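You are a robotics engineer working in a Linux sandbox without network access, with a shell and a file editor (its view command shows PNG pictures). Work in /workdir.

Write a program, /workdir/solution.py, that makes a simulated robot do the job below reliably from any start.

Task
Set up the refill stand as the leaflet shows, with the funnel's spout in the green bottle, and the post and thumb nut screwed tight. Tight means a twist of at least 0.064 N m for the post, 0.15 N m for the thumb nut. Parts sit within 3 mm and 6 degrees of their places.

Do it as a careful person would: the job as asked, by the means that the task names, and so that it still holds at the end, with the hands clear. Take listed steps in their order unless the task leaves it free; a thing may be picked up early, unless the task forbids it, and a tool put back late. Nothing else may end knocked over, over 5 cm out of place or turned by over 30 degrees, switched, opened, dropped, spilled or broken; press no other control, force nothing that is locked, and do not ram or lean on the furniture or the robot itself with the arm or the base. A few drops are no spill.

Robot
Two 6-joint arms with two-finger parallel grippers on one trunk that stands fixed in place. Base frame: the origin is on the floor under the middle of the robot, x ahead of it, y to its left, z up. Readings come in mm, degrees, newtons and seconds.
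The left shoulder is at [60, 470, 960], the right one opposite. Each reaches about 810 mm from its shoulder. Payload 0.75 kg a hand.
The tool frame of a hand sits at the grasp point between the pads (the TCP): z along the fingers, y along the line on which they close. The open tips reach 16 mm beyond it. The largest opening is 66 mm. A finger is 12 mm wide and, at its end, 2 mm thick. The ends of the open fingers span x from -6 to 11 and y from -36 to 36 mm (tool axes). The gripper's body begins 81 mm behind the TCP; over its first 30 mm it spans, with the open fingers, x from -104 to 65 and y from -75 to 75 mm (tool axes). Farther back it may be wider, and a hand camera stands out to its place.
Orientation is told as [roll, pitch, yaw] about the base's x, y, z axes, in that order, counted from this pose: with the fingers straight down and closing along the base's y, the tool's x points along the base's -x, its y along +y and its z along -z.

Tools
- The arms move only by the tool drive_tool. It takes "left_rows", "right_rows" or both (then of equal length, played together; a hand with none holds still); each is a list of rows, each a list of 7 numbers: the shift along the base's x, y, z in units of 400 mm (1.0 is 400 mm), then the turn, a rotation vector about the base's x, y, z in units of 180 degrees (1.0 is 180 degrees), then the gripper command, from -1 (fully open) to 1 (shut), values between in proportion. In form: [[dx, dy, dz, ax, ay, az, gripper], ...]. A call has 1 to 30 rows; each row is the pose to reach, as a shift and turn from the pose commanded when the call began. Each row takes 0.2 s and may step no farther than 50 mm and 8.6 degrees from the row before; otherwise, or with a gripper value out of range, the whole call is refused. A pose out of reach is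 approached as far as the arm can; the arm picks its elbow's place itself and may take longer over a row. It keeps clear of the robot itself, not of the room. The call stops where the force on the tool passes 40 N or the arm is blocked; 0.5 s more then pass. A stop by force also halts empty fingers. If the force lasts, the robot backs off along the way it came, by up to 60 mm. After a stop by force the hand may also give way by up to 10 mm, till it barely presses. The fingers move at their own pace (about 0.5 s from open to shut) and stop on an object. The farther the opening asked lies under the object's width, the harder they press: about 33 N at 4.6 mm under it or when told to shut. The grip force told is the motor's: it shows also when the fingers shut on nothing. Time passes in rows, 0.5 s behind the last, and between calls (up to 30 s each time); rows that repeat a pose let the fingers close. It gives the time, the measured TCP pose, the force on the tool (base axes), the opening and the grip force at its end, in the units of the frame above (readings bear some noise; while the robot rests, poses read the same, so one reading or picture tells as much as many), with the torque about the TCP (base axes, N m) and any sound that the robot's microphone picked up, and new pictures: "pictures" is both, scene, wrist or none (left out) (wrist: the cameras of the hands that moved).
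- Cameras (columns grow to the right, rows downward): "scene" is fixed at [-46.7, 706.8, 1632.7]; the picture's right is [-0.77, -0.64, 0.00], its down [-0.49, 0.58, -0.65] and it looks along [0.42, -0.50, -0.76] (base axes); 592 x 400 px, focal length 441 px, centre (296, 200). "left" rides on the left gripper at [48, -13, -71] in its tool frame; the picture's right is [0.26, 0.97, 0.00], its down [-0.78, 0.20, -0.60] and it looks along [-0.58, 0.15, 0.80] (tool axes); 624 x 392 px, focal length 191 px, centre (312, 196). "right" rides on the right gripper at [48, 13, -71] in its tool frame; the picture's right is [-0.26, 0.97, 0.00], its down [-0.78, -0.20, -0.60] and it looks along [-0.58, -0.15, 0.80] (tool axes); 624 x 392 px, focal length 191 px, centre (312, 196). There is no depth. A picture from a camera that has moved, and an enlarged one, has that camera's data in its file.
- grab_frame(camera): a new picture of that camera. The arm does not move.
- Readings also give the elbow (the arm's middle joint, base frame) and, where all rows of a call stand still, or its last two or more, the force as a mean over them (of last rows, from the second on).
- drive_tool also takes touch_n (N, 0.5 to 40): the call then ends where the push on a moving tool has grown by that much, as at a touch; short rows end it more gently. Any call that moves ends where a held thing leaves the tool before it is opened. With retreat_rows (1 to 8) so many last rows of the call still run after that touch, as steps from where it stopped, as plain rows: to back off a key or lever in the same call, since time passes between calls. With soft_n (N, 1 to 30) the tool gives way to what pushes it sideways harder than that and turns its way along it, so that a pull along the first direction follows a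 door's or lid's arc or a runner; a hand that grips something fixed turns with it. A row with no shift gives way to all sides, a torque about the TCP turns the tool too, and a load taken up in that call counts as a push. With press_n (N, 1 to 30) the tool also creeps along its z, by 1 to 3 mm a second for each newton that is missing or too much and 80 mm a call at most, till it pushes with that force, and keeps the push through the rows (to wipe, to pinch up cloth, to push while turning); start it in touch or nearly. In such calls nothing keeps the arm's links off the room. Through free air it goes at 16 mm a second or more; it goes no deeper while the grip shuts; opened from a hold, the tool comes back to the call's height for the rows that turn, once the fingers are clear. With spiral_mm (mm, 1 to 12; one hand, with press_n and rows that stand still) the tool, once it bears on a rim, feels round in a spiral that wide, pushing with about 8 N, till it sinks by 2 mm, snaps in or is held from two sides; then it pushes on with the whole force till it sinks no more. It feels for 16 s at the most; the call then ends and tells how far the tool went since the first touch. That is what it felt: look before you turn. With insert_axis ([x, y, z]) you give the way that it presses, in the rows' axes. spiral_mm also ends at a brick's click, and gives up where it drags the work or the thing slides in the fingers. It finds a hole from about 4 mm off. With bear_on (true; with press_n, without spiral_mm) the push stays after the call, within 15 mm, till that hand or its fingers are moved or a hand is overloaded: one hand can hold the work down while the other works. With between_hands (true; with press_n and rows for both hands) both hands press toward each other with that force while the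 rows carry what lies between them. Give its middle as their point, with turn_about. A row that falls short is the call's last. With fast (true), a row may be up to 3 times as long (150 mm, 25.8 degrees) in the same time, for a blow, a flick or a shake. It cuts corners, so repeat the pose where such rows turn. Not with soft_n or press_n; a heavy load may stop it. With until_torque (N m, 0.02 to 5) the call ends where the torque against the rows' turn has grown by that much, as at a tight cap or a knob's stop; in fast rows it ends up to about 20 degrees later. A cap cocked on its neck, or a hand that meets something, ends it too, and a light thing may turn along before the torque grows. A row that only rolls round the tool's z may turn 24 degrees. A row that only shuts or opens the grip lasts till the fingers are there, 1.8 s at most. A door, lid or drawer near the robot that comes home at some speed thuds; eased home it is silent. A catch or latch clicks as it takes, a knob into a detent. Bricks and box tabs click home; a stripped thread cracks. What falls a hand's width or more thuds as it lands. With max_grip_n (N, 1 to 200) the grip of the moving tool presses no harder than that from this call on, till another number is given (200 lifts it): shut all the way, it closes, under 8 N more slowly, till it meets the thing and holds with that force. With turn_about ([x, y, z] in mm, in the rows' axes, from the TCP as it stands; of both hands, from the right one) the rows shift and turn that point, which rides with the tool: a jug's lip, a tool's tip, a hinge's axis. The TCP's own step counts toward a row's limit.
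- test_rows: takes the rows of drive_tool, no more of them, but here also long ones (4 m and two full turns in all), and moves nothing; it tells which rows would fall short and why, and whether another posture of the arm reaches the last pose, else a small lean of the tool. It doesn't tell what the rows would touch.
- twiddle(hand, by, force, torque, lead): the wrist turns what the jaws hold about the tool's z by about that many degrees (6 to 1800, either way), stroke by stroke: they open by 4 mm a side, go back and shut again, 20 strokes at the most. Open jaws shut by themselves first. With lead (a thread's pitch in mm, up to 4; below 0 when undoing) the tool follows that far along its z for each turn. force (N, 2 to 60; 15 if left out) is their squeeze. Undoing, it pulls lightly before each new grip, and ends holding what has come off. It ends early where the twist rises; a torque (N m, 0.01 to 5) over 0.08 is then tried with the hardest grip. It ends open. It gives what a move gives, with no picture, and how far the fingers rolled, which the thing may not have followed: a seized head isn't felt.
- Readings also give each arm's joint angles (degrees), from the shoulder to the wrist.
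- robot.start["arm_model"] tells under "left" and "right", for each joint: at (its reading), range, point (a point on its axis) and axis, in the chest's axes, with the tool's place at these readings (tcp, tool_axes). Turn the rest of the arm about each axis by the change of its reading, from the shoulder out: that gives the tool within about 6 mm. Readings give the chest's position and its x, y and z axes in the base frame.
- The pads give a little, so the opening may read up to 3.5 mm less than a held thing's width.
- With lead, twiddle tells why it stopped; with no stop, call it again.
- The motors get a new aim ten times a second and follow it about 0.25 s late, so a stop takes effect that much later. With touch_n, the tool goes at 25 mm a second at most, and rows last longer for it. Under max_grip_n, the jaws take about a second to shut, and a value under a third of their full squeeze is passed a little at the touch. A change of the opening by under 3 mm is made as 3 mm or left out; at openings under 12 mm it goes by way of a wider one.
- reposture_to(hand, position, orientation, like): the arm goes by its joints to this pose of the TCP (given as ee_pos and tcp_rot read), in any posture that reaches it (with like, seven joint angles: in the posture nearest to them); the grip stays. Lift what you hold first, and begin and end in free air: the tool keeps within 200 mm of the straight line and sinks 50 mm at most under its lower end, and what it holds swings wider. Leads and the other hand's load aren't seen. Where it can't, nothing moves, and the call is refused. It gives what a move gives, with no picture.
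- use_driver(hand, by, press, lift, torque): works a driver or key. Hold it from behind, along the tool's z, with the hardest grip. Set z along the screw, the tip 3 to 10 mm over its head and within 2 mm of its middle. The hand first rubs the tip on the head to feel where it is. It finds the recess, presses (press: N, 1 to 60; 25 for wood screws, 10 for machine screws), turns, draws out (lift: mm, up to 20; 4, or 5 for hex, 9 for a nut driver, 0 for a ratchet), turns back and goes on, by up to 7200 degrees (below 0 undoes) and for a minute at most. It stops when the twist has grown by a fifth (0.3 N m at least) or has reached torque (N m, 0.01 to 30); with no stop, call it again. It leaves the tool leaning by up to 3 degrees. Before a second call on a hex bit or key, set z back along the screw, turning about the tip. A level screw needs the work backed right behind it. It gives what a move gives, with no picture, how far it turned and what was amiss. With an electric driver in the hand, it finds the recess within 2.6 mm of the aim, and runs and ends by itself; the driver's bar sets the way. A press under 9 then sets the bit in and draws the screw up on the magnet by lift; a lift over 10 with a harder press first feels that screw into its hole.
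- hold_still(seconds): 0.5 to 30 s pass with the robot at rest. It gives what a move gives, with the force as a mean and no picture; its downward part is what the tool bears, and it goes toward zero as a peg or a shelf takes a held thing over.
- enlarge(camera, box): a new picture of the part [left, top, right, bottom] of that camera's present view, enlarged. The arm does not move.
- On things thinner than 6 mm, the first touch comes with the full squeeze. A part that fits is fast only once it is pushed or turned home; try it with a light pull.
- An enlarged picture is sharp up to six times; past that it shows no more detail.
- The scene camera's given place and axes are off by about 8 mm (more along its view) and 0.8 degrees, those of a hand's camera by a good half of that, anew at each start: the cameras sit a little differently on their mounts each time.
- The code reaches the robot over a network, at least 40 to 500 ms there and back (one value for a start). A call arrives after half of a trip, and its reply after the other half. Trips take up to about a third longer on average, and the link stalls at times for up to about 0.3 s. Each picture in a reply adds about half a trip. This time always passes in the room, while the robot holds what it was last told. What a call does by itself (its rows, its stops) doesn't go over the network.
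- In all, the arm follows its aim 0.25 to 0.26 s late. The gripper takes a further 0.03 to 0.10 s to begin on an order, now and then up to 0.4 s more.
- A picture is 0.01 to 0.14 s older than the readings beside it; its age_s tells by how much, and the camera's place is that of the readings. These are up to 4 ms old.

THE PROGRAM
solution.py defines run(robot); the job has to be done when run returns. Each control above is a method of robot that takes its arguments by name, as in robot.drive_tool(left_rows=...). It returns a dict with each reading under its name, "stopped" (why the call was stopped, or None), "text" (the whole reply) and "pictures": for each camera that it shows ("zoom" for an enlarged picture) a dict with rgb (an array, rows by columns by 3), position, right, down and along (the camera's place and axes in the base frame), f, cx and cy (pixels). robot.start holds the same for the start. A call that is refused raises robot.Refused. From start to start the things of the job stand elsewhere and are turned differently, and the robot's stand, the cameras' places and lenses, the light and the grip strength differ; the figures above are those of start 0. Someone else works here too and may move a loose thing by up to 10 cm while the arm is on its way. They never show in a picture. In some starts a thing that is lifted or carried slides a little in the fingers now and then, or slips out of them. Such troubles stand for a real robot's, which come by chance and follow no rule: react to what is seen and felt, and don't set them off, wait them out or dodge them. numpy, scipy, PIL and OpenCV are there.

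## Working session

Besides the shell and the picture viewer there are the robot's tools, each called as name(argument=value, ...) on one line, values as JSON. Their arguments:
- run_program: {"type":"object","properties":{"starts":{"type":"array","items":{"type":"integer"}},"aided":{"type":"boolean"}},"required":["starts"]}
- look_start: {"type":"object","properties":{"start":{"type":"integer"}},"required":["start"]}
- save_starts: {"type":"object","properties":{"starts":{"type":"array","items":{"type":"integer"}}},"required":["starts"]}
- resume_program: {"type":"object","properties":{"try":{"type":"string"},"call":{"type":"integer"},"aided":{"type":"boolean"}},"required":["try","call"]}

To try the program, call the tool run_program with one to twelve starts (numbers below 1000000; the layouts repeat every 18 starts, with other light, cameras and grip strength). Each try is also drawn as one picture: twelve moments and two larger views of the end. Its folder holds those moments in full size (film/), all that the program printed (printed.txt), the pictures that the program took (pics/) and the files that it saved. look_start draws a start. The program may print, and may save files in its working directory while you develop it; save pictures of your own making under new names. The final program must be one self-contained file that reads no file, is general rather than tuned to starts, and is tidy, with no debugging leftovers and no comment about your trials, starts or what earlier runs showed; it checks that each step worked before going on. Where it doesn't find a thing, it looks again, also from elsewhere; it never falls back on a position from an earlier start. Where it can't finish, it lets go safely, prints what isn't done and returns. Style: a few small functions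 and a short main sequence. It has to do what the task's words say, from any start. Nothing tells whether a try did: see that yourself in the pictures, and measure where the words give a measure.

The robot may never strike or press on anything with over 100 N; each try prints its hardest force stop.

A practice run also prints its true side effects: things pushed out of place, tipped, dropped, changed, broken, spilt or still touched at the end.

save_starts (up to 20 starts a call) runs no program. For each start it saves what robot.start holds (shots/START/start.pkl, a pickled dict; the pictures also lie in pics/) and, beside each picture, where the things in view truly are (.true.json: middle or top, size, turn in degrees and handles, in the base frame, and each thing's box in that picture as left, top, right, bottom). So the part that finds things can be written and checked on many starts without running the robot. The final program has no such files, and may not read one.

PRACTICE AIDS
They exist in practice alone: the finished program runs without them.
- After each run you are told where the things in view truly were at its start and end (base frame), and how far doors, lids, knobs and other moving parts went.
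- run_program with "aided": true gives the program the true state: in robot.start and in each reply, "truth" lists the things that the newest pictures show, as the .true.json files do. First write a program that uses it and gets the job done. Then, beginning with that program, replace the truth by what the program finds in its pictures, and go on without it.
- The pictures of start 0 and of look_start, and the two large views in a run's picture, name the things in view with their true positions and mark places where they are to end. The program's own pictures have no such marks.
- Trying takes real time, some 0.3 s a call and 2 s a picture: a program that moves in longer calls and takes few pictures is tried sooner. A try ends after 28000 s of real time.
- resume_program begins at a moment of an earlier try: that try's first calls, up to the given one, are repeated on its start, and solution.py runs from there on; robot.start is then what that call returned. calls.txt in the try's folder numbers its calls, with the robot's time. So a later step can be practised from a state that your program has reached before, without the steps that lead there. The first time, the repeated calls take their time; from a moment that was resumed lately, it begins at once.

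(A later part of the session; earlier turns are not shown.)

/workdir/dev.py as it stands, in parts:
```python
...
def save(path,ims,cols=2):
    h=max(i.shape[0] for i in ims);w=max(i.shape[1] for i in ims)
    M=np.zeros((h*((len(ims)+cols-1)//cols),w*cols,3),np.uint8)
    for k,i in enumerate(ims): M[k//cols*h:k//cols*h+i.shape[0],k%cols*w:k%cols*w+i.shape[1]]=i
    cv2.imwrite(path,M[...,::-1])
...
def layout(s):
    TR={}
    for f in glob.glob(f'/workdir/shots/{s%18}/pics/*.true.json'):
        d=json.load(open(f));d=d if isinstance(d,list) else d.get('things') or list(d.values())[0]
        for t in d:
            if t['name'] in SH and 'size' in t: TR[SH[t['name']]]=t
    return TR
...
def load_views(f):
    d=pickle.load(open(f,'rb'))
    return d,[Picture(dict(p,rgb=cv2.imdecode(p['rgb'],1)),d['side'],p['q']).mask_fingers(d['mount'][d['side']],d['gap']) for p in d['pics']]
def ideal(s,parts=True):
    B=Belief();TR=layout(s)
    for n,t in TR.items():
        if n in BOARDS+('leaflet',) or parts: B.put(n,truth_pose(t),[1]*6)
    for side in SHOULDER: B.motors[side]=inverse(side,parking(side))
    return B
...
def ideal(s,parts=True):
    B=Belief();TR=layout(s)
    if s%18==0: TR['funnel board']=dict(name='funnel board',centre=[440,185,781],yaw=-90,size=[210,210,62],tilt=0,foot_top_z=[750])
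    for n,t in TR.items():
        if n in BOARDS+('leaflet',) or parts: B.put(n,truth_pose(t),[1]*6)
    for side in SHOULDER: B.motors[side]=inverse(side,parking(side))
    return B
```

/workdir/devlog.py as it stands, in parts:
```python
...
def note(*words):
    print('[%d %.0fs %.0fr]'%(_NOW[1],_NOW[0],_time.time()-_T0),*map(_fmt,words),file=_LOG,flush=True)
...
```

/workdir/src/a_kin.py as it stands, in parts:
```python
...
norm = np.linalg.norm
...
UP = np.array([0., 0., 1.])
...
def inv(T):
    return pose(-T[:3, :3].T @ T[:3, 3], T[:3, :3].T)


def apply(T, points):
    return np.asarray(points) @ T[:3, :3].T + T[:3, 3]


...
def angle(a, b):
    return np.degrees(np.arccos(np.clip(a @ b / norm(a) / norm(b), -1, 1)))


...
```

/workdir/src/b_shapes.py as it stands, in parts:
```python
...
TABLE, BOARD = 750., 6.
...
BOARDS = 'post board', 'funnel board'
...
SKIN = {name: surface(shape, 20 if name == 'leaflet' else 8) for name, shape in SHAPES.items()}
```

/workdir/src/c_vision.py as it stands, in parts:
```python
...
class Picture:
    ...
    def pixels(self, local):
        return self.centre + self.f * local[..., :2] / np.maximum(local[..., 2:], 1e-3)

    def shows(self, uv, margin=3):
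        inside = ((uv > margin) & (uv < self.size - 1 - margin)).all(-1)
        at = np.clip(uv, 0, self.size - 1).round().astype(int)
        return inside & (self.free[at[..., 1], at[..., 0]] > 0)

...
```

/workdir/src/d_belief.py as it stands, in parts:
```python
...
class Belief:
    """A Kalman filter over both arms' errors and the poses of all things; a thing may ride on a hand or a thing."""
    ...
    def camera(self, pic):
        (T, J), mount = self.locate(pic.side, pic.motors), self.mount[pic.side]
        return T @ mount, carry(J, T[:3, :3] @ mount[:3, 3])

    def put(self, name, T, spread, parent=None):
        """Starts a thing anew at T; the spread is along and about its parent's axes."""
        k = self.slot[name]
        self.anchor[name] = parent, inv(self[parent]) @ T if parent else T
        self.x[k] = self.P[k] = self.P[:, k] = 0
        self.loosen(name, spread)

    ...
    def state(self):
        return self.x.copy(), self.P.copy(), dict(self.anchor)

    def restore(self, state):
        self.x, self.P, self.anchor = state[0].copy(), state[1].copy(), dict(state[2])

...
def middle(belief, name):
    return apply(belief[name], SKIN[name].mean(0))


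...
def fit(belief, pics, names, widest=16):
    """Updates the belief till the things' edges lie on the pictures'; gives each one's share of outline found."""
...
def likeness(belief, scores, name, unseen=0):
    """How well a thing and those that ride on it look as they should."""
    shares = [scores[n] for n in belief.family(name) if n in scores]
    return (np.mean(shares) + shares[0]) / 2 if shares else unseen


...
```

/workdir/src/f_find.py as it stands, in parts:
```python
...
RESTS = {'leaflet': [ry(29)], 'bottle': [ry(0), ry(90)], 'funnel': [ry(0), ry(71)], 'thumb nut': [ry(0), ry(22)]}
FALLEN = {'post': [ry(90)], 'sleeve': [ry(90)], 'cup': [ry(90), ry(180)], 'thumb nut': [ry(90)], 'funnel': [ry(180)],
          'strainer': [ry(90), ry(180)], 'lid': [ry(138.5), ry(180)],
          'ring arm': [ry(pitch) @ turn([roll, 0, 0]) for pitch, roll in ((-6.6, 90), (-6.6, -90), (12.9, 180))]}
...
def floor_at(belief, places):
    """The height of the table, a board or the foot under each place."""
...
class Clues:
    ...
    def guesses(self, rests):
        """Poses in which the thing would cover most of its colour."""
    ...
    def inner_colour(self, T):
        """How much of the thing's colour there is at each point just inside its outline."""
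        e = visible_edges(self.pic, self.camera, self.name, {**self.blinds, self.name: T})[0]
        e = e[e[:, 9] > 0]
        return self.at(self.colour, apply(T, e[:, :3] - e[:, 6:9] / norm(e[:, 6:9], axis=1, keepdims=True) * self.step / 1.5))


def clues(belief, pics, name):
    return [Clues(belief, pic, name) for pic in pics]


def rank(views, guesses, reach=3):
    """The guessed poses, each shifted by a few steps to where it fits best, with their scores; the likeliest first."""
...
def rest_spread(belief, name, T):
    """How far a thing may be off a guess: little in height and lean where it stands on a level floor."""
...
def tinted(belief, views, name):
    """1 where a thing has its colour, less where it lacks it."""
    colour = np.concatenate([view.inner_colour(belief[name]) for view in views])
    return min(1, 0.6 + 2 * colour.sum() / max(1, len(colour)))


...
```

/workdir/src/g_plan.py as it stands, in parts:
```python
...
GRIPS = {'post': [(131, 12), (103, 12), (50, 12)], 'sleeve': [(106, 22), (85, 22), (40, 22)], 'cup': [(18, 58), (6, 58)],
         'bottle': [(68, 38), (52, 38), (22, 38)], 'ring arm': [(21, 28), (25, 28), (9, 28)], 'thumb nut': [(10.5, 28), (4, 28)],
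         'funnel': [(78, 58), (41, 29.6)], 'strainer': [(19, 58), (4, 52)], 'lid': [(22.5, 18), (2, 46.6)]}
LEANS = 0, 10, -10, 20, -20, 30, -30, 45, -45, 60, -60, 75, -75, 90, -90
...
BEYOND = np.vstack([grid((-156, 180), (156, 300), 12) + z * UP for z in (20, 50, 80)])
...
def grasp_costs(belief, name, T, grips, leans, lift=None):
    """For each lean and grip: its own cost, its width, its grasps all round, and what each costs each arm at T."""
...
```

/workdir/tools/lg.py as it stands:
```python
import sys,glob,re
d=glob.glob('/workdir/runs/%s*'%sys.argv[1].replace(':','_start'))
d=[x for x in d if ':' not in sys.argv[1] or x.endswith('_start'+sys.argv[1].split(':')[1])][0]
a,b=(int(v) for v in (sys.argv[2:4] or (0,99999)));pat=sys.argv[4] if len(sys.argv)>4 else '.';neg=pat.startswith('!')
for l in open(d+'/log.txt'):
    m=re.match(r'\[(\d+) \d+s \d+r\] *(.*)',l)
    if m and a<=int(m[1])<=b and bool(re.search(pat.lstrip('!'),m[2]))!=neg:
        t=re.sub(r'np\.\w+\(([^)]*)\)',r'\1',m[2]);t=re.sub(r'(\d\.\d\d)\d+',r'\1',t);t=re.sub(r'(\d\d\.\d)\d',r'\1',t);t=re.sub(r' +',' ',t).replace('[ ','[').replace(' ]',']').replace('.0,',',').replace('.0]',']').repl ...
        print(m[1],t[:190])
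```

```bash
cd /workdir; grep -n "TROUBLE\|STEP\|CHECKPOINT\|aside\|plan \|awkward" runs/030_start71/log.txt | head -80; ls runs/030_start71/state*; cat dev.py | head -60
```

```text
1:[2 2s 1r] STEP survey table
40:[51 119s 454r] CHECKPOINT survey table 51
41:[51 119s 454r] STEP position foot
70:[104 192s 530r] no plan 8
113:[185 321s 656r] awkward 0.00
115:[186 323s 657r] CHECKPOINT position foot 186
116:[186 323s 657r] STEP mount post
118:[186 323s 660r] plan post (np.float64(5.630131604559113), 'right') 0.00 12 None
136:[234 390s 735r] CHECKPOINT mount post 234
137:[234 390s 735r] STEP screw post
164:[364 561s 909r] CHECKPOINT screw post 364
165:[364 561s 909r] STEP mount sleeve
167:[364 561s 915r] plan sleeve (np.float64(6.38637372751405), 'right') 10.00 22 None
229:[448 681s 1072r] CHECKPOINT mount sleeve 448
230:[448 681s 1072r] STEP mount cup
232:[448 681s 1076r] plan cup (np.float64(17.245048902933853), 'left') 10.00 58 None
260:[508 767s 1193r] CHECKPOINT mount cup 508
261:[508 767s 1193r] STEP mount bottle
263:[508 767s 1197r] plan bottle (np.float64(6.5016564693695695), 'left') 10.00 38 None
282:[556 836s 1279r] CHECKPOINT mount bottle 556
283:[556 836s 1279r] STEP mount ring arm
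285:[556 836s 1283r] plan ring arm (np.float64(6.80836029216923), 'right') 0.00 28 None
316:[608 915s 1392r] CHECKPOINT mount ring arm 608
317:[608 915s 1392r] STEP mount thumb nut
319:[608 915s 1397r] aside [ 465. -305.  756.] None
320:[608 915s 1400r] aside [ 480. -125.  750.] None
321:[608 915s 1402r] aside [ 405. -275.  756.] None
322:[608 915s 1405r] aside [ 375. -200.  756.] None
323:[608 915s 1407r] aside [ 345. -260.  756.] None
324:[608 915s 1409r] aside [ 285. -140.  750.] None
325:[608 915s 1420r] aside [ 465. -305.  756.] None
326:[608 915s 1424r] aside [ 480. -125.  750.] None
327:[608 915s 1429r] aside [ 405. -275.  756.] None
328:[608 915s 1434r] aside [ 375. -200.  756.] None
329:[608 915s 1438r] aside [ 345. -260.  756.] None
330:[608 915s 1443r] aside [ 285. -140.  750.] None
331:[608 915s 1443r] TROUBLE no hand can bring the thumb nut to its place thumb nut
332:[609 946s 1464r] CHECKPOINT trouble 609
340:[622 965s 1493r] STEP position foot
341:[622 965s 1493r] awkward 0.00
343:[623 978s 1502r] CHECKPOINT position foot 623
344:[623 978s 1502r] STEP mount thumb nut
346:[623 978s 1506r] aside [ 480. -125.  750.] None
347:[623 978s 1509r] aside [ 465. -305.  756.] None
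348:[623 978s 1511r] aside [ 405. -275.  756.] None
349:[623 978s 1513r] aside [ 375. -200.  756.] None
350:[623 978s 1516r] aside [ 345. -260.  756.] None
351:[623 978s 1518r] aside [ 270. -200.  750.] None
352:[623 978s 1527r] aside [ 480. -125.  750.] None
353:[623 978s 1532r] aside [ 465. -305.  756.] None
354:[623 978s 1537r] aside [ 405. -275.  756.] None
355:[623 978s 1541r] aside [ 375. -200.  756.] None
356:[623 978s 1546r] aside [ 345. -260.  756.] None
357:[623 978s 1550r] aside [ 270. -200.  750.] None
358:[623 978s 1550r] TROUBLE no hand can bring the thumb nut to its place thumb nut
359:[624 1009s 1570r] CHECKPOINT trouble 624
367:[636 1027s 1587r] STEP position foot
368:[636 1027s 1587r] awkward 0.00
370:[637 1031s 1590r] CHECKPOINT position foot 637
371:[637 1031s 1590r] STEP mount thumb nut
373:[637 1031s 1594r] aside [ 480. -125.  750.] None
374:[637 1031s 1596r] aside [ 465. -305.  756.] None
375:[637 1031s 1599r] aside [ 405. -275.  756.] None
376:[637 1031s 1601r] aside [ 375. -200.  756.] None
377:[637 1031s 1603r] aside [ 345. -260.  756.] None
378:[637 1031s 1605r] aside [ 270. -185.  750.] None
379:[637 1031s 1614r] aside [ 480. -125.  750.] None
380:[637 1031s 1618r] aside [ 465. -305.  756.] None
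381:[637 1031s 1623r] aside [ 405. -275.  756.] None
382:[637 1031s 1628r] aside [ 375. -200.  756.] None
383:[637 1031s 1633r] aside [ 345. -260.  756.] None
384:[637 1031s 1637r] aside [ 270. -185.  750.] None
385:[637 1031s 1637r] TROUBLE no hand can bring the thumb nut to its place thumb nut
386:[638 1063s 1658r] CHECKPOINT trouble 638
394:[650 1080s 1675r] STEP position foot
395:[650 1080s 1675r] awkward 0.00
397:[651 1085s 1678r] CHECKPOINT position foot 651
398:[651 1085s 1678r] STEP mount thumb nut
400:[651 1085s 1682r] aside [ 465. -305.  756.] None
401:[651 1085s 1683r] aside [ 480. -125.  750.] None
runs/030_start71/state0051.pkl
runs/030_start71/state0186.pkl
runs/030_start71/state0234.pkl
runs/030_start71/state0364.pkl
runs/030_start71/state0448.pkl
runs/030_start71/state0508.pkl
runs/030_start71/state0556.pkl
runs/030_start71/state0608.pkl
runs/030_start71/state0609.pkl
runs/030_start71/state0623.pkl
runs/030_start71/state0624.pkl
runs/030_start71/state0637.pkl
runs/030_start71/state0638.pkl
runs/030_start71/state0651.pkl
runs/030_start71/state0652.pkl
runs/030_start71/state0665.pkl
runs/030_start71/state0666.pkl
runs/030_start71/state0679.pkl
runs/030_start71/state0680.pkl
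runs/030_start71/state0693.pkl
runs/030_start71/state0694.pkl
runs/030_start71/state0707.pkl
runs/030_start71/state0708.pkl
runs/030_start71/state0721.pkl
import pickle,sys,json,glob,time
for _f in sorted(glob.glob('/workdir/src/*.py')): exec(compile(open(_f).read(),_f,'exec'))
np.set_printoptions(precision=2,suppress=True,linewidth=170)
SH={'stand foot':'foot','spacer sleeve':'sleeve','ring arm':'ring arm','bottle cup':'cup','refill bottle':'bottle','funnel lid':'lid','thumb nut':'thumb nut','post board':'post board','funnel board':'funnel board','funnel':'funnel','post':'post','strainer':'strainer','refill stand leaflet':'leaflet'}
def truth_pose(t):
    if 'leaflet' in t['name']:
        R=rz(t['yaw']+90);return pose(np.r_[t['centre'][:2],750]+R@[-94,0,0],R@ry(29))
    R=rz(t['yaw']);off=np.array([43.5 if t['name']=='ring arm' else 0,0,t['size'][2]/2])
    p=np.array(t['centre'])-R@off
    if not t['tilt']: p[2]=t['foot_top_z'][0]
    return pose(p,R)
def draw(pic,cam,world,sc=2,names=None):
    im=cv2.resize(pic.rgb,None,fx=sc,fy=sc,interpolation=cv2.INTER_CUBIC)
    for n in names or world:
        e,_=visible_edges(pic,cam,n,world)
        for uv,o in zip(pic.pixels(apply(inv(cam)@world[n],e[:,:3])),e[:,9]):
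            cv2.circle(im,tuple(((uv+.5)*sc*16-8).round().astype(int).tolist()),10,(255,0,255) if o else (0,255,255),-1,cv2.LINE_AA,4)
    return im
def save(path,ims,cols=2):
    h=max(i.shape[0] for i in ims);w=max(i.shape[1] for i in ims)
    M=np.zeros((h*((len(ims)+cols-1)//cols),w*cols,3),np.uint8)
    for k,i in enumerate(ims): M[k//cols*h:k//cols*h+i.shape[0],k%cols*w:k%cols*w+i.shape[1]]=i
    cv2.imwrite(path,M[...,::-1])
def loadpic(f):
    d=json.load(open(f[:-4]+'.json'));d['rgb']=cv2.imread(f)[...,::-1].copy();return Picture(d)
SURVEY=(18,20,22,23,24,26,29,31,33,34)
def survey_log(s): return pickle.load(open(f'/workdir/runs/013_start{s}/log.pkl','rb'))
def layout(s):
    TR={}
    for f in glob.glob(f'/workdir/shots/{s%18}/pics/*.true.json'):
        d=json.load(open(f));d=d if isinstance(d,list) else d.get('things') or list(d.values())[0]
        for t in d:
            if t['name'] in SH and 'size' in t: TR[SH[t['name']]]=t
    return TR
def rundir(run): return sorted(glob.glob(f'/workdir/runs/{run.replace(":","_start")}*'),key=len)[0]
def load_look(run,n,when='after'):
    d=pickle.load(open(f'{rundir(run)}/look{n:04d}.pkl','rb'));B=Belief();B.restore(d[when]);B.motors=d['motors'];B.mount=d['mount']
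    pics=[Picture(dict(p,rgb=cv2.imdecode(p['rgb'],1)),d['side'],d['q']).mask_fingers(B.mount[d['side']],d['gap']) for p in d['pics']]
    return B,pics,d
def load_views(f):
    d=pickle.load(open(f,'rb'))
    return d,[Picture(dict(p,rgb=cv2.imdecode(p['rgb'],1)),d['side'],p['q']).mask_fingers(d['mount'][d['side']],d['gap']) for p in d['pics']]
def ideal(s,parts=True):
    B=Belief();TR=layout(s)
    for n,t in TR.items():
        if n in BOARDS+('leaflet',) or parts: B.put(n,truth_pose(t),[1]*6)
    for side in SHOULDER: B.motors[side]=inverse(side,parking(side))
    return B
def seat_of(B,name):
    mate,x,z,_=SEATS[name];return B[mate]@pose([x,0,z])
def ideal(s,parts=True):
    B=Belief();TR=layout(s)
    if s%18==0: TR['funnel board']=dict(name='funnel board',centre=[440,185,781],yaw=-90,size=[210,210,62],tilt=0,foot_top_z=[750])
    for n,t in TR.items():
        if n in BOARDS+('leaflet',) or parts: B.put(n,truth_pose(t),[1]*6)
    for side in SHOULDER: B.motors[side]=inverse(side,parking(side))
    return B
```

```bash
cd /workdir; for d in runs/030_*; do echo $d; grep twist $d/log.txt | cut -c1-150; done
```

```text
runs/030_start54
[295 463s 844r] twist [0.   0.11 0.09 0.05 0.13 0.06 0.04 0.11 0.11 0.06 0.11 0.08]
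[339 519s 896r] twist [0.   0.12 0.1  0.03 0.09 0.09 0.05 0.08 0.12 0.06 0.1  0.13]
[803 1207s 2076r] twist [0.   0.06 0.07 0.16 0.2  0.12 0.22 0.22 0.24 0.31]
runs/030_start55
[243 313s 661r] twist [ 0.    0.02  0.03  0.01  0.    0.03 -0.01 -0.01  0.02 -0.01  0.02 -0.01]
[289 357s 713r] twist [0.   0.06 0.07 0.1  0.08 0.08 0.12 0.08 0.08 0.11 0.1  0.11]
[335 401s 765r] twist [0.   0.1  0.13 0.11 0.08 0.09 0.13 0.03 0.14 0.09 0.1  0.06]
[810 966s 1718r] twist [0.   0.09 0.1  0.17 0.17 0.19 0.18 0.21 0.23 0.23 0.3 ]
runs/030_start56
[204 258s 638r] twist [0.   0.07 0.06 0.1  0.08 0.07 0.15 0.11 0.11 0.11 0.09 0.  ]
[249 301s 687r] twist [0.   0.06 0.06 0.1  0.09 0.04 0.04 0.1  0.07 0.11 0.1  0.09]
[697 816s 1574r] twist [0.   0.09 0.23 0.32]
runs/030_start58
[200 286s 630r] twist [0.   0.07 0.08 0.09 0.06 0.06 0.15 0.13 0.04 0.11 0.08 0.08]
[246 336s 688r] twist [0.   0.11 0.11 0.11 0.07 0.07 0.11 0.08 0.06 0.06 0.07 0.08]
[664 892s 1614r] twist [0.   0.15 0.17 0.18 0.25 0.24 0.29]
runs/030_start59
[211 303s 644r] twist [0.   0.11 0.08 0.12 0.14 0.13 0.04 0.1  0.12 0.07 0.09 0.15]
[257 352s 701r] twist [0.   0.11 0.07 0.07 0.11 0.16 0.13 0.06 0.11 0.13 0.14 0.13]
[669 877s 1560r] twist [0.   0.34 0.23]
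runs/030_start60
[184 266s 624r] twist [0.   0.11 0.12 0.12 0.03 0.07 0.1  0.08 0.09 0.13 0.13 0.05]
[230 315s 681r] twist [0.   0.09 0.1  0.14 0.12 0.07 0.13 0.17 0.07 0.13 0.16 0.05]
[708 952s 1780r] twist [0.   0.09 0.07 0.21 0.16 0.19 0.22 0.29]
runs/030_start61
[269 360s 719r] twist [0.   0.15 0.13 0.13 0.04 0.12 0.11 0.12 0.11 0.15 0.11 0.12]
[315 411s 775r] twist [0.   0.09 0.13 0.14 0.11 0.07 0.13 0.1  0.09 0.15 0.17 0.11]
[793 1038s 1817r] twist [0.   0.1  0.12 0.11 0.14 0.19 0.21 0.24 0.25 0.31]
runs/030_start62
[195 273s 636r] twist [0.   0.12 0.14 0.14 0.09 0.1  0.16 0.1  0.09 0.14 0.11 0.11]
[240 321s 692r] twist [0.   0.12 0.1  0.15 0.08 0.11 0.13 0.11 0.11 0.13 0.11 0.1 ]
[745 1034s 1918r] twist [0.   0.15 0.14 0.17 0.22 0.29]
runs/030_start64
[235 304s 673r] twist [0.   0.09 0.15 0.12 0.12 0.1  0.08 0.17 0.07 0.05 0.17 0.11]
[280 347s 724r] twist [0.   0.07 0.1  0.17 0.13 0.09 0.09 0.16 0.06 0.04 0.17 0.12]
[711 847s 1611r] twist [0.   0.05 0.16 0.19 0.22 0.18 0.27 0.23]
runs/030_start65
[199 260s 634r] twist [0.   0.12 0.15 0.1  0.06 0.12 0.12 0.1  0.12 0.12 0.09 0.11]
[242 303s 685r] twist [0.   0.14 0.13 0.11 0.09 0.12 0.09 0.03 0.08 0.09 0.07 0.1 ]
[680 837s 1644r] twist [0.   0.13 0.15 0.16 0.18 0.23 0.24 0.23 0.32]
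runs/030_start68
[351 453s 827r] twist [0.   0.13 0.09 0.12 0.09 0.04 0.11 0.14 0.09 0.1  0.18 0.1 ]
[395 498s 870r] twist [0.   0.14 0.12 0.12 0.14 0.07 0.11 0.16 0.07 0.1  0.16 0.09]
[843 1066s 1811r] twist [0.   0.23 0.39]
runs/030_start71
[312 499s 846r] twist [0.   0.03 0.14 0.13 0.14 0.1  0.11 0.13 0.11 0.11 0.15 0.11]
[358 554s 902r] twist [0.   0.09 0.09 0.14 0.18 0.08 0.11 0.15 0.09 0.07 0.17 0.13]
```

```bash
cd /workdir; export OMP_NUM_THREADS=1; cat > t50.py <<'E'
from dev import *
st=pickle.load(open('runs/030_start71/state0608.pkl','rb'))
B=Belief();B.__dict__.update(st['belief'])
T=B['thumb nut'];print(T[:3,3],T[:3,2],apply(inv(B['post board']),T[:3,3]))
for s in range(18):
    TR=layout(s)
    I=ideal(s)
    if 'thumb nut' in I: print(s,apply(inv(I['post board']),I['thumb nut'][:3,3]),TR['thumb nut']['tilt'])
def count(tag):
    n=0;best=np.inf
    for own,w,gr,c in grasp_costs(B,'thumb nut',T,GRIPS['thumb nut'],LEANS):
        n+=(c<np.inf).sum();best=min(best,c.min())
    print(tag,n,best)
count('asis')
import dev
old=BEYOND.copy()
dev.BEYOND[:]=old+[0,1000,0];count('no beyond')
dev.BEYOND[:]=old
E
python3 t50.py; sed -n 1,40p runs/030_start71/log.txt | cut -c1-200 | grep -i nut; sed -n 331,341p runs/030_start71/log.txt | cut -c1-250
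```

```text
[ 515.63 -192.68  762.89] [-0.48  0.86 -0.18] [-71.99 112.14  12.37]
0 [ 56.93 -98.96   6.  ] 0
1 [-86.77 -97.78   6.  ] 0
2 [-53.01 -94.35   6.  ] 0
3 [ 86.42 -29.19   6.  ] 0
4 [-59. -87.   6.] 0
5 [  0.19 -17.03   6.  ] 0
6 [-65.91 -83.72   6.  ] 0
7 [-97.73 -98.31   5.  ] 25
8 [ 8.04 72.8   6.  ] 0
9 [  29.56 -108.79    5.  ] 24
10 [-69.99 -74.44   6.  ] 0
11 [  2.97 112.97   4.  ] 18
12 [ 27.1  -84.21   6.  ] 0
13 [101.01 -73.08   4.  ] 21
14 [-25.7  109.47   5.  ] 22
15 [66.89  1.71  6.  ] 0
16 [ 62.8 -12.1   6. ] 0
17 [-76.06 109.45   5.  ] 24
asis 0 inf
no beyond 0 inf
[41 59s 395r] find thumb nut [0.42 0.41 0.39 0.39] 0.50
[50 103s 426r] review thumb nut {postB:0.79 foot:0.81 post:0.07 sleeve:0.85 ringarm:0.78}
[50 103s 427r] review thumb nut {postB:0.79 foot:0.81 post:0.08 sleeve:0.85 ringarm:0.78}
[50 103s 437r] find thumb nut [0.43 0.43 0.43 0.42] 0.59
[50 103s 444r]     thumb nut err [-2.03  0.46  0.01] tilt 97.1/24 yaw -89.2/-86.0 [512.0, -189.0, 762.0] @ 50
[608 915s 1443r] TROUBLE no hand can bring the thumb nut to its place thumb nut
[609 946s 1464r] CHECKPOINT trouble 609
[622 965s 1482r] review thumb nut {funnelB:0.80 postB:0.80 foot:0.60 strainer:0.71 funnel:0.68 sleeve:0.82 ringarm:0.72 thumbnut:0.67 post:0.53}
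[622 965s 1482r] review thumb nut {funnelB:0.80 postB:0.80 foot:0.62 strainer:0.69 funnel:0.68 sleeve:0.83 ringarm:0.72 thumbnut:0.68 post:0.54}
[622 965s 1483r] hint thumb nut 0.67 1
[622 965s 1484r] hint thumb nut 0.33 0.63
[622 965s 1484r] hint thumb nut 0.44 0.64
[622 965s 1493r] find thumb nut [0.6  0.59 0.59 0.58] 0.67
[622 965s 1493r]     thumb nut err [0.68 1.89 0.47] tilt 112.3/24 yaw -85.5/-86.0 [512.0, -189.0, 762.0] @ 622
[622 965s 1493r] STEP position foot
[622 965s 1493r] awkward 0.00
```

View /workdir/runs/030_start71/film.png

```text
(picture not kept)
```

```bash
cd /workdir; export OMP_NUM_THREADS=1; ls runs/030_start71/views*; cat > t51.py <<'E'
from dev import *
ims=[]
for n in (24,50,622):
    fs=glob.glob('runs/030_start71/views%04d.pkl'%n)
    if not fs: continue
    d,pics=load_views(fs[0]);B=Belief();B.restore(d['state']);B.motors=d['motors'];B.mount=d['mount']
    st=pickle.load(open('runs/030_start71/state%04d.pkl'%(51 if n<100 else 623),'rb'));B2=Belief();B2.__dict__.update(st['belief'])
    for p in pics:
        cam=B2.camera(p)[0];uv=p.pixels(apply(inv(cam),middle(B2,'thumb nut')))
        if not p.shows(uv): continue
        im=cv2.getRectSubPix(p.rgb,(60,60),tuple(map(float,uv)))
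        ims.append(cv2.resize(im,None,fx=5,fy=5,interpolation=cv2.INTER_CUBIC))
save('v/a.png',ims,4)
E
python3 t51.py
```

```text
runs/030_start71/views0022.pkl
runs/030_start71/views0041.pkl
runs/030_start71/views0050.pkl
runs/030_start71/views0622.pkl
runs/030_start71/views0636.pkl
runs/030_start71/views0650.pkl
runs/030_start71/views0664.pkl
runs/030_start71/views0678.pkl
runs/030_start71/views0692.pkl
runs/030_start71/views0706.pkl
runs/030_start71/views0720.pkl
```

View /workdir/v/a.png

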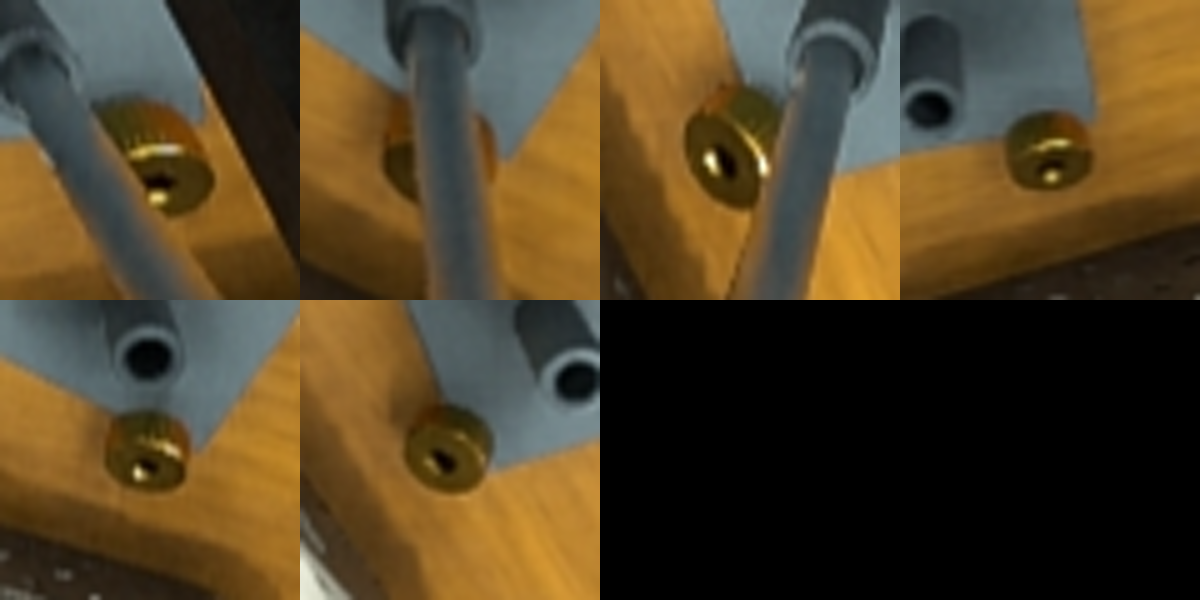

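```bash
cd /workdir; export OMP_NUM_THREADS=1; cat > t52.py <<'E'
from dev import *
import dev
name='thumb nut'
for n,s in ((50,51),(622,623),(636,637)):
    d,pics=load_views('runs/030_start71/views%04d.pkl'%n)
    st=pickle.load(open('runs/030_start71/state%04d.pkl'%s,'rb'));B=Belief();B.__dict__.update(st['belief'])
    B.anchor.pop(name);start=B.state();views=clues(B,pics,name)
    rests=RESTS[name]+FALLEN[name]
    ranked=rank(views,[T for v in views for T in v.guesses(rests)])
    print(n,len(ranked))
    seen=collections.Counter()
    for i,(score,T) in enumerate(ranked):
        k=round(angle(T[:3,2],UP));seen[k]+=1
        if seen[k]>4: continue
        B.put(name,T,rest_spread(B,name,T))
        sh=likeness(B,fit(B,pics,[name],3+28/50),name)
        print('  ',i,'%.2f'%score,T[:3,3],T[:3,2],'-> %.2f'%sh,'tint %.2f'%tinted(B,views,name),middle(B,name),B[name][:3,2],round(angle(B[name][:3,2],UP)))
        B.restore(start)
E
python3 t52.py
```

```text
50 218
   0 0.60 [ 508.01 -188.94  755.24] [ 0.37 -0.08  0.93] -> 0.73 tint 1.00 [ 513.   -189.56  762.41] [ 0.43 -0.07  0.9 ] 26
   1 0.59 [ 507.94 -189.6   755.24] [0.37 0.   0.93] -> 0.74 tint 1.00 [ 512.54 -189.79  763.08] [ 0.44 -0.05  0.9 ] 26
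   2 0.57 [ 508.21 -188.31  755.24] [ 0.34 -0.15  0.93] -> 0.72 tint 1.00 [ 512.64 -189.77  762.8 ] [ 0.43 -0.06  0.9 ] 26
   3 0.56 [ 509.91 -190.26  755.24] [0.37 0.08 0.93] -> 0.72 tint 1.00 [ 512.92 -189.59  762.53] [ 0.44 -0.06  0.9 ] 26
   5 0.55 [ 504.75 -191.35  764.  ] [0.98 0.21 0.  ] -> 0.81 tint 1.00 [ 513.33 -189.52  761.87] [0.98 0.18 0.06] 87
   6 0.54 [ 503.39 -193.03  764.  ] [0.91 0.41 0.  ] -> 0.80 tint 1.00 [ 513.7  -188.8   759.65] [ 0.96  0.26 -0.12] 97
   8 0.51 [ 504.56 -191.5   764.  ] [1. 0. 0.] -> 0.79 tint 1.00 [ 513.6  -189.47  761.32] [0.98 0.19 0.04] 88
   10 0.50 [ 506.59 -195.73  764.  ] [0.31 0.95 0.  ] -> 0.77 tint 1.00 [ 513.12 -187.38  757.85] [ 0.26  0.89 -0.39] 113
   16 0.47 [ 514.9 -187.7  750. ] [0. 0. 1.] -> 0.65 tint 1.00 [ 512.12 -188.7   758.4 ] [-0.21 -0.22  0.95] 18
   70 0.28 [ 562.4 -164.9  750. ] [0. 0. 1.] -> 0.33 tint 1.00 [ 558.79 -165.7   758.5 ] [-0. -0.  1.] 0
   87 0.23 [ 562.4 -332.1  750. ] [0. 0. 1.] -> 0.43 tint 1.00 [ 564.02 -332.9   758.52] [-0.  0.  1.] 0
   91 0.22 [ 220.4 -579.1  750. ] [0. 0. 1.] -> 0.11 tint 1.00 [ 220.9  -584.18  758.44] [ 0. -0.  1.] 0
622 144
   0 0.60 [ 509.91 -185.14  755.24] [ 0.37 -0.08  0.93] -> 0.68 tint 1.00 [ 513.44 -186.86  763.79] [ 0.44 -0.02  0.9 ] 26
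   1 0.59 [ 509.84 -185.8   755.24] [0.37 0.   0.93] -> 0.68 tint 1.00 [ 513.38 -187.01  763.91] [ 0.44 -0.03  0.9 ] 26
   2 0.59 [ 509.91 -186.46  755.24] [0.37 0.08 0.93] -> 0.68 tint 1.00 [ 513.45 -186.85  763.87] [ 0.44 -0.01  0.9 ] 26
   3 0.59 [ 510.11 -184.51  755.24] [ 0.34 -0.15  0.93] -> 0.68 tint 1.00 [ 513.43 -186.94  763.86] [ 0.42 -0.05  0.91] 25
   9 0.56 [ 514.9 -185.8  750. ] [0. 0. 1.] -> 0.63 tint 1.00 [ 512.8  -185.81  759.81] [-0.23 -0.25  0.94] 20
   10 0.55 [ 507.19 -189.23  764.  ] [0.91 0.41 0.  ] -> 0.73 tint 1.00 [ 514.3  -185.79  761.02] [ 0.85  0.47 -0.22] 103
   11 0.55 [ 506.46 -187.7   764.  ] [1. 0. 0.] -> 0.69 tint 1.00 [ 514.28 -186.75  762.02] [ 1.   -0.03  0.07] 86
   19 0.53 [ 506.17 -190.76  764.  ] [0.81 0.59 0.  ] -> 0.74 tint 1.00 [ 513.95 -185.64  761.12] [ 0.67  0.64 -0.37] 111
   20 0.53 [ 506.65 -187.55  764.  ] [0.98 0.21 0.  ] -> 0.71 tint 1.00 [ 514.66 -186.48  761.87] [1.   0.06 0.04] 88
   61 0.33 [530.1 152.4 750. ] [0. 0. 1.] -> 0.00 tint 1.00 [529.62 146.24 758.44] [-0. -0.  1.] 0
   79 0.25 [499.7 169.5 750. ] [0. 0. 1.] -> 0.00 tint 1.00 [501.3  168.44 758.66] [ 0.13 -0.14  0.98] 11
   93 0.21 [205.2 -83.2 750. ] [0. 0. 1.] -> 0.21 tint 1.00 [204.29 -82.38 758.44] [-0. -0.  1.] 0
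636 142
   0 0.59 [ 509.84 -187.7   755.24] [0.37 0.   0.93] -> 0.68 tint 1.00 [ 513.87 -187.13  763.44] [ 0.42 -0.05  0.91] 25
   1 0.59 [ 509.91 -187.04  755.24] [ 0.37 -0.08  0.93] -> 0.66 tint 1.00 [ 513.95 -187.09  763.32] [ 0.43 -0.02  0.9 ] 26
   2 0.59 [ 509.91 -188.36  755.24] [0.37 0.08 0.93] -> 0.68 tint 1.00 [ 513.89 -187.04  763.43] [ 0.42 -0.05  0.91] 25
   3 0.58 [ 510.11 -184.51  755.24] [ 0.34 -0.15  0.93] -> 0.66 tint 1.00 [ 513.88 -187.16  763.44] [ 0.42 -0.03  0.91] 25
   8 0.55 [ 507.19 -189.23  764.  ] [0.91 0.41 0.  ] -> 0.74 tint 1.00 [ 514.92 -186.16  760.72] [ 0.86  0.45 -0.23] 103
   11 0.54 [ 506.46 -187.7   764.  ] [1. 0. 0.] -> 0.71 tint 1.00 [ 514.15 -187.21  762.39] [ 0.99 -0.1   0.08] 86
   13 0.54 [ 516.8 -185.8  750. ] [0. 0. 1.] -> 0.66 tint 1.00 [ 513.92 -186.68  762.48] [ 0.23 -0.05  0.97] 14
   14 0.53 [ 506.65 -189.45  764.  ] [0.98 0.21 0.  ] -> 0.71 tint 1.00 [ 514.84 -186.75  761.44] [ 1.    0.08 -0.  ] 90
   16 0.53 [ 508.07 -190.76  764.  ] [0.81 0.59 0.  ] -> 0.73 tint 1.00 [ 514.53 -186.07  760.95] [ 0.74  0.63 -0.23] 103
   68 0.29 [530.1 152.4 750. ] [0. 0. 1.] -> 0.00 tint 1.00 [527.24 145.86 758.43] [ 0. -0.  1.] 0
   73 0.27 [499.7 165.7 750. ] [0. 0. 1.] -> 0.00 tint 1.00 [498.85 167.05 758.32] [ 0.05 -0.1   0.99] 7
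   79 0.26 [530.1 129.6 750. ] [0. 0. 1.] -> 0.51 tint 1.00 [530.31 132.35 758.44] [ 0. -0.  1.] 0
```

```bash
cd /workdir; export OMP_NUM_THREADS=1; cat > t52.py <<'E'
from dev import *
import dev
name='thumb nut'
for n,s in ((50,51),(622,623),(636,637)):
    d,pics=load_views('runs/030_start71/views%04d.pkl'%n)
    st=pickle.load(open('runs/030_start71/state%04d.pkl'%s,'rb'));B=Belief();B.__dict__.update(st['belief'])
    B.anchor.pop(name);start=B.state();views=clues(B,pics,name)
    rests=RESTS[name]+FALLEN[name]
    ranked=rank(views,[T for v in views for T in v.guesses(rests)])
    print(n,len(ranked))
    seen=collections.Counter()
    for i,(score,T) in enumerate(ranked[:30]):
        k=round(angle(T[:3,2],UP));seen[k]+=1
        if seen[k]>3: continue
        B.put(name,T,rest_spread(B,name,T))
        sh=likeness(B,fit(B,pics,[name],3+28/50),name)
        r=rank(clues(B,pics,name),[B[name]],0)[0][0]
        sk=apply(B[name],SKIN[name]);pen=(sk[:,2]-floor_at(B,sk)).min()
        print('  ',i,'%.2f'%score,'-> %.2f'%sh,'rank %.2f'%r,'pen %.1f'%pen,middle(B,name),round(angle(B[name][:3,2],UP)))
        B.restore(start)
E
python3 t52.py
```

```text
50 218
   0 0.60 -> 0.73 rank 0.55 pen -1.2 [ 513.   -189.56  762.41] 26
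   1 0.59 -> 0.74 rank 0.57 pen -0.7 [ 512.54 -189.79  763.08] 26
   2 0.57 -> 0.72 rank 0.57 pen -0.8 [ 512.64 -189.77  762.8 ] 26
   5 0.55 -> 0.81 rank 0.54 pen -8.5 [ 513.33 -189.52  761.87] 87
   6 0.54 -> 0.80 rank 0.52 pen -9.3 [ 513.7  -188.8   759.65] 97
   8 0.51 -> 0.79 rank 0.56 pen -8.9 [ 513.6  -189.47  761.32] 88
   16 0.47 -> 0.65 rank 0.37 pen -9.7 [ 512.12 -188.7   758.4 ] 18
622 144
   0 0.60 -> 0.68 rank 0.58 pen 0.1 [ 513.44 -186.86  763.79] 26
   1 0.59 -> 0.68 rank 0.58 pen 0.3 [ 513.38 -187.01  763.91] 26
   2 0.59 -> 0.68 rank 0.60 pen 0.2 [ 513.45 -186.85  763.87] 26
   9 0.56 -> 0.63 rank 0.47 pen -8.8 [ 512.8  -185.81  759.81] 20
   10 0.55 -> 0.73 rank 0.54 pen -7.9 [ 514.3  -185.79  761.02] 103
   11 0.55 -> 0.69 rank 0.54 pen -8.4 [ 514.28 -186.75  762.02] 86
   19 0.53 -> 0.74 rank 0.57 pen -6.7 [ 513.95 -185.64  761.12] 111
636 142
   0 0.59 -> 0.68 rank 0.60 pen -0.1 [ 513.87 -187.13  763.44] 25
   1 0.59 -> 0.66 rank 0.60 pen -0.3 [ 513.95 -187.09  763.32] 26
   2 0.59 -> 0.68 rank 0.61 pen -0.1 [ 513.89 -187.04  763.43] 25
   8 0.55 -> 0.74 rank 0.56 pen -6.7 [ 514.92 -186.16  760.72] 103
   11 0.54 -> 0.71 rank 0.52 pen -8.0 [ 514.15 -187.21  762.39] 86
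   13 0.54 -> 0.66 rank 0.62 pen -0.7 [ 513.92 -186.68  762.48] 14
   14 0.53 -> 0.71 rank 0.52 pen -8.3 [ 514.84 -186.75  761.44] 90
```

```bash
cd /workdir; cat t29.py; nproc; python3 tools/lg.py 030:58 0 9999 'TROUBLE|STOPPED'; python3 tools/lg.py 030:62 0 9999 'TROUBLE|STOPPED'; python3 tools/lg.py 030:68 0 9999 'TROUBLE|STOPPED'
```

```text
from dev import *
# replays the survey of saved runs
import multiprocessing as mp
def note(*w): LOG.append(' '.join(str(x) if not isinstance(x,(float,np.floating)) else '%.2f'%x for x in w))
import dev;dev.note=note
def one(d):
    global LOG;LOG=[]
    V=[load_views(f) for f in sorted(glob.glob(d+'/views*.pkl'))[:2]]
    J=Job.__new__(Job);J.belief=B=Belief();J.done=set();B.mount=V[1][0]['mount'];B.motors=V[1][0]['motors']
    by={v['side']:p for v,p in V};J.views=lambda side,poses:by[side];unsure=[];J.review=unsure.append
    t=time.time();J.survey(0);out=d[5:]+' %.0fs unsure %s'%(time.time()-t,unsure)
    TR=V[1][0]['truth']
    for n in SHAPES:
        if n=='leaflet': continue
        if n not in B: out+='\n   MISSING '+n;continue
        if n in TR:
            e=apply(B[n],(SKIN[n].max(0)+SKIN[n].min(0))/2)-TR[n]['centre']
            if norm(e)>9: out+='\n   OFF %s %s tilt %.0f/%s'%(n,e,angle(B[n][:3,2],UP),TR[n]['tilt'])
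    if '-v' in sys.argv: out+='\n'+'\n'.join('      '+l for l in LOG)
    else: out+='\n      '+' '.join(l.split()[1][:4]+':'+l.split()[-1] for l in LOG if l.startswith('find'))+' '+' '.join(l for l in LOG if l.startswith('tie'))
    cols=[]
    for side in SIDES:
        for n in OWN[side]:
            if n in SEATS and n in B: cols.append('%s:%.2f'%(n[:4],np.concatenate([c.inner_colour(B[n]) for c in clues(B,by[side],n)]).mean()))
    return out+'\n      colour '+' '.join(cols)
if __name__=='__main__':
    ds=[d for a in sys.argv[1:] if a[0]!='-' for d in sorted(glob.glob('runs/'+a.replace(':','_start')+'*'))]
    with mp.Pool(2) as p:
        for o in p.imap(one,ds): print(o,flush=True)
2
691 STOPPED drive_tool stopped in row 9 (left hand): the held thing left the tool; the commanded pose is now the measured one
692 TROUBLE the left arm was stopped None
390 TROUBLE the bottle is not where it was bottle
397 TROUBLE the bottle cannot be set down as it is held None
972 TROUBLE the lid is not where it was lid
```

```bash
cd /workdir; export OMP_NUM_THREADS=1; cat > e.py <<'E'
from tools.sub import sub
sub('f','''def rest_spread(belief, name, T):
    """How far a thing may be off a guess: little in height and lean where it stands on a level floor."""
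    skin = apply(T, SKIN[name])
    around = skin + 6 * (skin - skin.mean(0)) / norm(skin - skin.mean(0), axis=1, keepdims=True)
    if name in BOARDS or abs(T[2, 2]) > 0.99 and not np.ptp(floor_at(belief, around)):
''','''def grown(name, T, by):
    """A thing's skin at pose T, moved outward from its middle."""
    outward = SKIN[name] - SKIN[name].mean(0)
    return apply(T, SKIN[name] + by * outward / norm(outward, axis=1, keepdims=True))


def rest_spread(belief, name, T):
    """How far a thing may be off a guess: little in height and lean where it stands on a level floor."""
    if name in BOARDS or abs(T[2, 2]) > 0.99 and not np.ptp(floor_at(belief, grown(name, T, 6))):
''')
sub('f','''def tinted(belief, views, name):
    """1 where a thing has its colour, less where it lacks it."""
    colour = np.concatenate([view.inner_colour(belief[name]) for view in views])
    return min(1, 0.6 + 2 * colour.sum() / max(1, len(colour)))
''','''def plausible(belief, views, name):
    """1 for a thing that has its colour; less where it lacks it, and for a part that would be sunk into the floor."""
    colour, core = np.concatenate([view.inner_colour(belief[name]) for view in views]), grown(name, belief[name], -3)
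    sunk = (np.minimum(floor_at(belief, core), TABLE + BOARD) - core[:, 2]).max() * (name in GRIPS)
    return min(1, 0.6 + 2 * colour.sum() / max(1, len(colour))) * np.interp(sunk, [1.5, 4.5], [1, 0.78])
''')
sub('f','''note('hint', name, share, tinted(belief, views, name))
        best = max(best, (share * tinted(belief, views, name), state), key=lambda b: b[0])
        belief.restore(start)''','''belief.restore(state or start)
        note('hint', name, share, state and plausible(belief, views, name))
        best = max(best, (state and share * plausible(belief, views, name) or 0, state), key=lambda b: b[0])
        belief.restore(start)''')
sub('f','* tinted(belief, views, name)','* plausible(belief, views, name)')
E
python3 e.py; python3 tools/lg.py 030:58 660 760 '!look' | cut -c1-200 | head -40;  python3 tools/lg.py 030:62 370 470 '!xx' | cut -c1-200 | head -60; python3 tools/lg.py 030:68 950 1000 '!xx' | cut -c1-220 | head -30
```

```text
664 twist [0. 0.15 0.17 0.18 0.25 0.24 0.29]
671 ring miss -0.32
675 thumb nut err [1.17 0.71 -0.38] tilt 0.5/0 yaw 46.1/143.0 [405, -99, 921] @ 675
675 foot err [2.88 -0.2 -0.85] tilt 0.2/0 yaw 46.1/47.0 [439, -62, 765] @ 675
676 CHECKPOINT screw thumb nut 676
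676 STEP mount funnel
676 sits funnel [132.8 93.6 -83.6] 78.0 -64.7
676 plan funnel (20.9, 'left') 90.0 58 None
681 again funnel 0.76
691 STOPPED drive_tool stopped in row 9 (left hand): the held thing left the tool; the commanded pose is now the measured one
692 TROUBLE the left arm was stopped None
693 CHECKPOINT trouble 693
706 review funnel {funnelB:.80 postB:.78 foot:.74 cup:.83 bottle:.67 strainer:.73 funnel:.28 lid:.74 sleeve:.79 ringarm:.77}
706 review funnel {funnelB:.81 postB:.78 foot:.77 cup:.84 bottle:.67 strainer:.74 funnel:.29 lid:.73 sleeve:.81 ringarm:.78}
706 hint funnel 0.30 0.85
706 hint funnel 0.30 0.79
706 hint funnel 0.50 0.60
706 find funnel [0.56 0.55 0.51 0.47] 0.79
706 funnel err [5.22 -2.46 1.03] tilt 75.9/74 yaw -8.1/61.0 [538, 96, 771] @ 706
706 STEP mount funnel
706 sits funnel [127.5 69.3 -84.2] 76.9 -54.8
706 plan funnel (22.3, 'left') 90.0 58 None
726 in hand [77.4 -2.16 -0.51] [-1. 0.03 0.09] 56.8
726 place 4.02
734 again foot 0.63
742 lined up 1.00 [-0.96 0.39 53.8] 1.64
743 down [0.82 0.04 47.5] [-3.6, 1.7, 2.2] 0
744 down [1.5 -1.29 43.1] [-2.2, 1.8, 1.2] 0
745 down [0.76 -0.65 37.9] [-1.3, 0.2, 1.2] 0
746 down [-0.32 0.09 32.6] [0.9, 0.1, 0.6] 0
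747 down [-0.87 0.56 26.4] [-1.3, 2.1, 1.6] 0
748 down [0.32 -0.26 22.7] [-1.7, 1.6, 1] 0
749 down [1.32 -0.87 17.4] [-1.6, 3.1, 0.3] 0
750 down [0.25 0.13 10.5] [-2.8, 2.6, 0.5] 0
751 down [-0.25 -0.47 10] [-4.4, 4.8, 3] 1
752 down [-0.16 -0.42 4.5] [-0.9, 0.8, 1.5] 0
753 down [-0.31 0.68 -1.42] [-2.7, 2, 1.1] 0
756 seen [1.65 3.19 -0.49] 2.62
374 look left {funnelB:.86 bottle:.78 funnel:.66}
381 look left {funnelB:.86 bottle:.80 funnel:.70}
381 in hand [15.7 0.35 -6.5] [-0.65 0.08 0.76] 36.6
385 look left {postB:.78 bottle:.77 post:.68 sleeve:.74 ringarm:.68}
390 look right {bottle:.25}
390 again bottle 0.54
390 TROUBLE the bottle is not where it was bottle
391 CHECKPOINT trouble 391
396 bottle err [-0.36 0.54 -3.3] tilt 79.4/75 yaw -82.3/8.0 [313, -30, 1051] @ 396
396 STEP mount bottle
397 place inf
397 TROUBLE the bottle cannot be set down as it is held None
398 CHECKPOINT trouble 398
400 place inf
400 place inf
400 place inf
400 place inf
400 place inf
400 place inf
408 look left {funnelB:.86 bottle:.80 funnel:.72}
418 review bottle {funnelB:.77 bottle:.77 strainer:.74 funnel:.68 lid:.69}
418 review bottle {funnelB:.76 bottle:.78 strainer:.74 funnel:.69 lid:.69}
418 bottle err [-5.53 0.47 0.35] tilt 89.7/90 yaw 92.2/99.0 [479, 237, 769] @ 418
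418 STEP mount bottle
418 sits bottle [325.7 117.4 6.1] 89.5 35.5
418 aside [450. 250. 750.] None
418 aside [435. 310. 750.] None
418 aside [360. 295. 750.] None
418 aside [300. 295. 750.] None
418 aside [240. 280. 750.] None
418 aside [255. 340. 750.] None
418 plan bottle (0.17, 'right') 0.00 38 relay
418 plan bottle (3.00, 'left') 135.0 38 None
423 look left {funnelB:.86 bottle:.80 funnel:.71}
427 look left {funnelB:.85 bottle:.81 funnel:.71}
434 look left {bottle:.83 funnel:.74}
434 in hand [39.9 0.54 -29] [-0.71 -0.01 0.71] 36.8
438 look left {postB:.86 bottle:.83 sleeve:.81}
443 look right {funnelB:.76 foot:.59 bottle:.68 strainer:.78 funnel:.79 lid:.67}
447 look right {funnelB:.78 foot:.52 bottle:.64 strainer:.78 funnel:.79 lid:.69}
456 look right {funnelB:.79 foot:.73 cup:.68 bottle:.80 strainer:.78 funnel:.67 lid:.69}
456 in hand [3.09 0.08 76.5] [-0.01 -0. -1.] 37.0
456 place 2.29
460 look right {funnelB:.82 postB:.81 foot:.80 cup:.82 bottle:.83 strainer:.64 funnel:.74 sleeve:.80 ringarm:.77}
464 look right {funnelB:.81 postB:.78 foot:.81 cup:.82 bottle:.82 strainer:.68 funnel:.71 sleeve:.80 ringarm:.73}
467 lined up 1.00 [0.46 0.18 22.5] 0.70
468 down [-0.1 -0.16 16.1] [0.9, -0.1, 2.2] 0
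469 down [-0.65 0.65 8.68] [-0.5, 0.5, 1.6] 0
470 down [0.95 -0.43 1.36] [0.6, -0.8, 1.7] 0
954 lined up 1.00 [-0.48 0.11 14.8] 0.47
955 down [-1.13 -0.05 6.16] [0.5, -2.1, 0.5] 0
956 down [0.34 -0.3 0.66] [1.2, -3.5, 8.5] 0
957 down [0.61 -0.19 0.55] [0.2, -2, 10] 1
960 look left {postB:.81 foot:.85 cup:.75 bottle:.76 strainer:.80 funnel:.84 sleeve:.85 ringarm:.79}
960 seen [0.47 -0.01 0.48] 0.65
966 look left {postB:.78 foot:.83 cup:.76 bottle:.76 strainer:.82 funnel:.84 sleeve:.84 ringarm:.77 thumbnut:.73}
966 sits strainer [-0.03 0.48 0.83] 0.85 -18.6
966 strainer err [1.66 2.22 0.59] tilt 0.4/0 yaw -94.7/-31.0 [327, -83, 928] @ 966
966 foot err [2.62 3.73 -0.52] tilt 0.3/0 yaw 171.7/171.0 [354, -88, 765] @ 966
967 CHECKPOINT mount strainer 967
967 STEP mount lid
967 sits lid [-244.7 -6.67 -177] 0.35 80.0
967 plan lid (14.3, 'left') 20.0 18 None
972 look left {funnelB:.72 lid:.00}
972 again lid 0.03
972 TROUBLE the lid is not where it was lid
973 CHECKPOINT trouble 973
986 review lid {funnelB:.84 postB:.83 foot:.82 cup:.69 lid:.07 sleeve:.81}
986 review lid {funnelB:.84 postB:.85 foot:.82 cup:.69 lid:.07 sleeve:.81}
986 hint lid 0.09 0.61
986 hint lid 0 0.60
986 find lid [0.66 0.65 0.52 0.51] 0.70
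986 lid err [0.23 4.17 0.14] tilt 0.2/0 yaw -0.6/-73.0 [334, 101, 770] @ 986
986 STEP mount lid
986 sits lid [-186.6 -8.98 -176.3] 0.31 93.4
986 plan lid (14.5, 'left') 30.0 18 None
991 look left {funnelB:.81 foot:.73 sleeve:.75 lid:.70}
995 look left {funnelB:.81 foot:.74 lid:.75}
```

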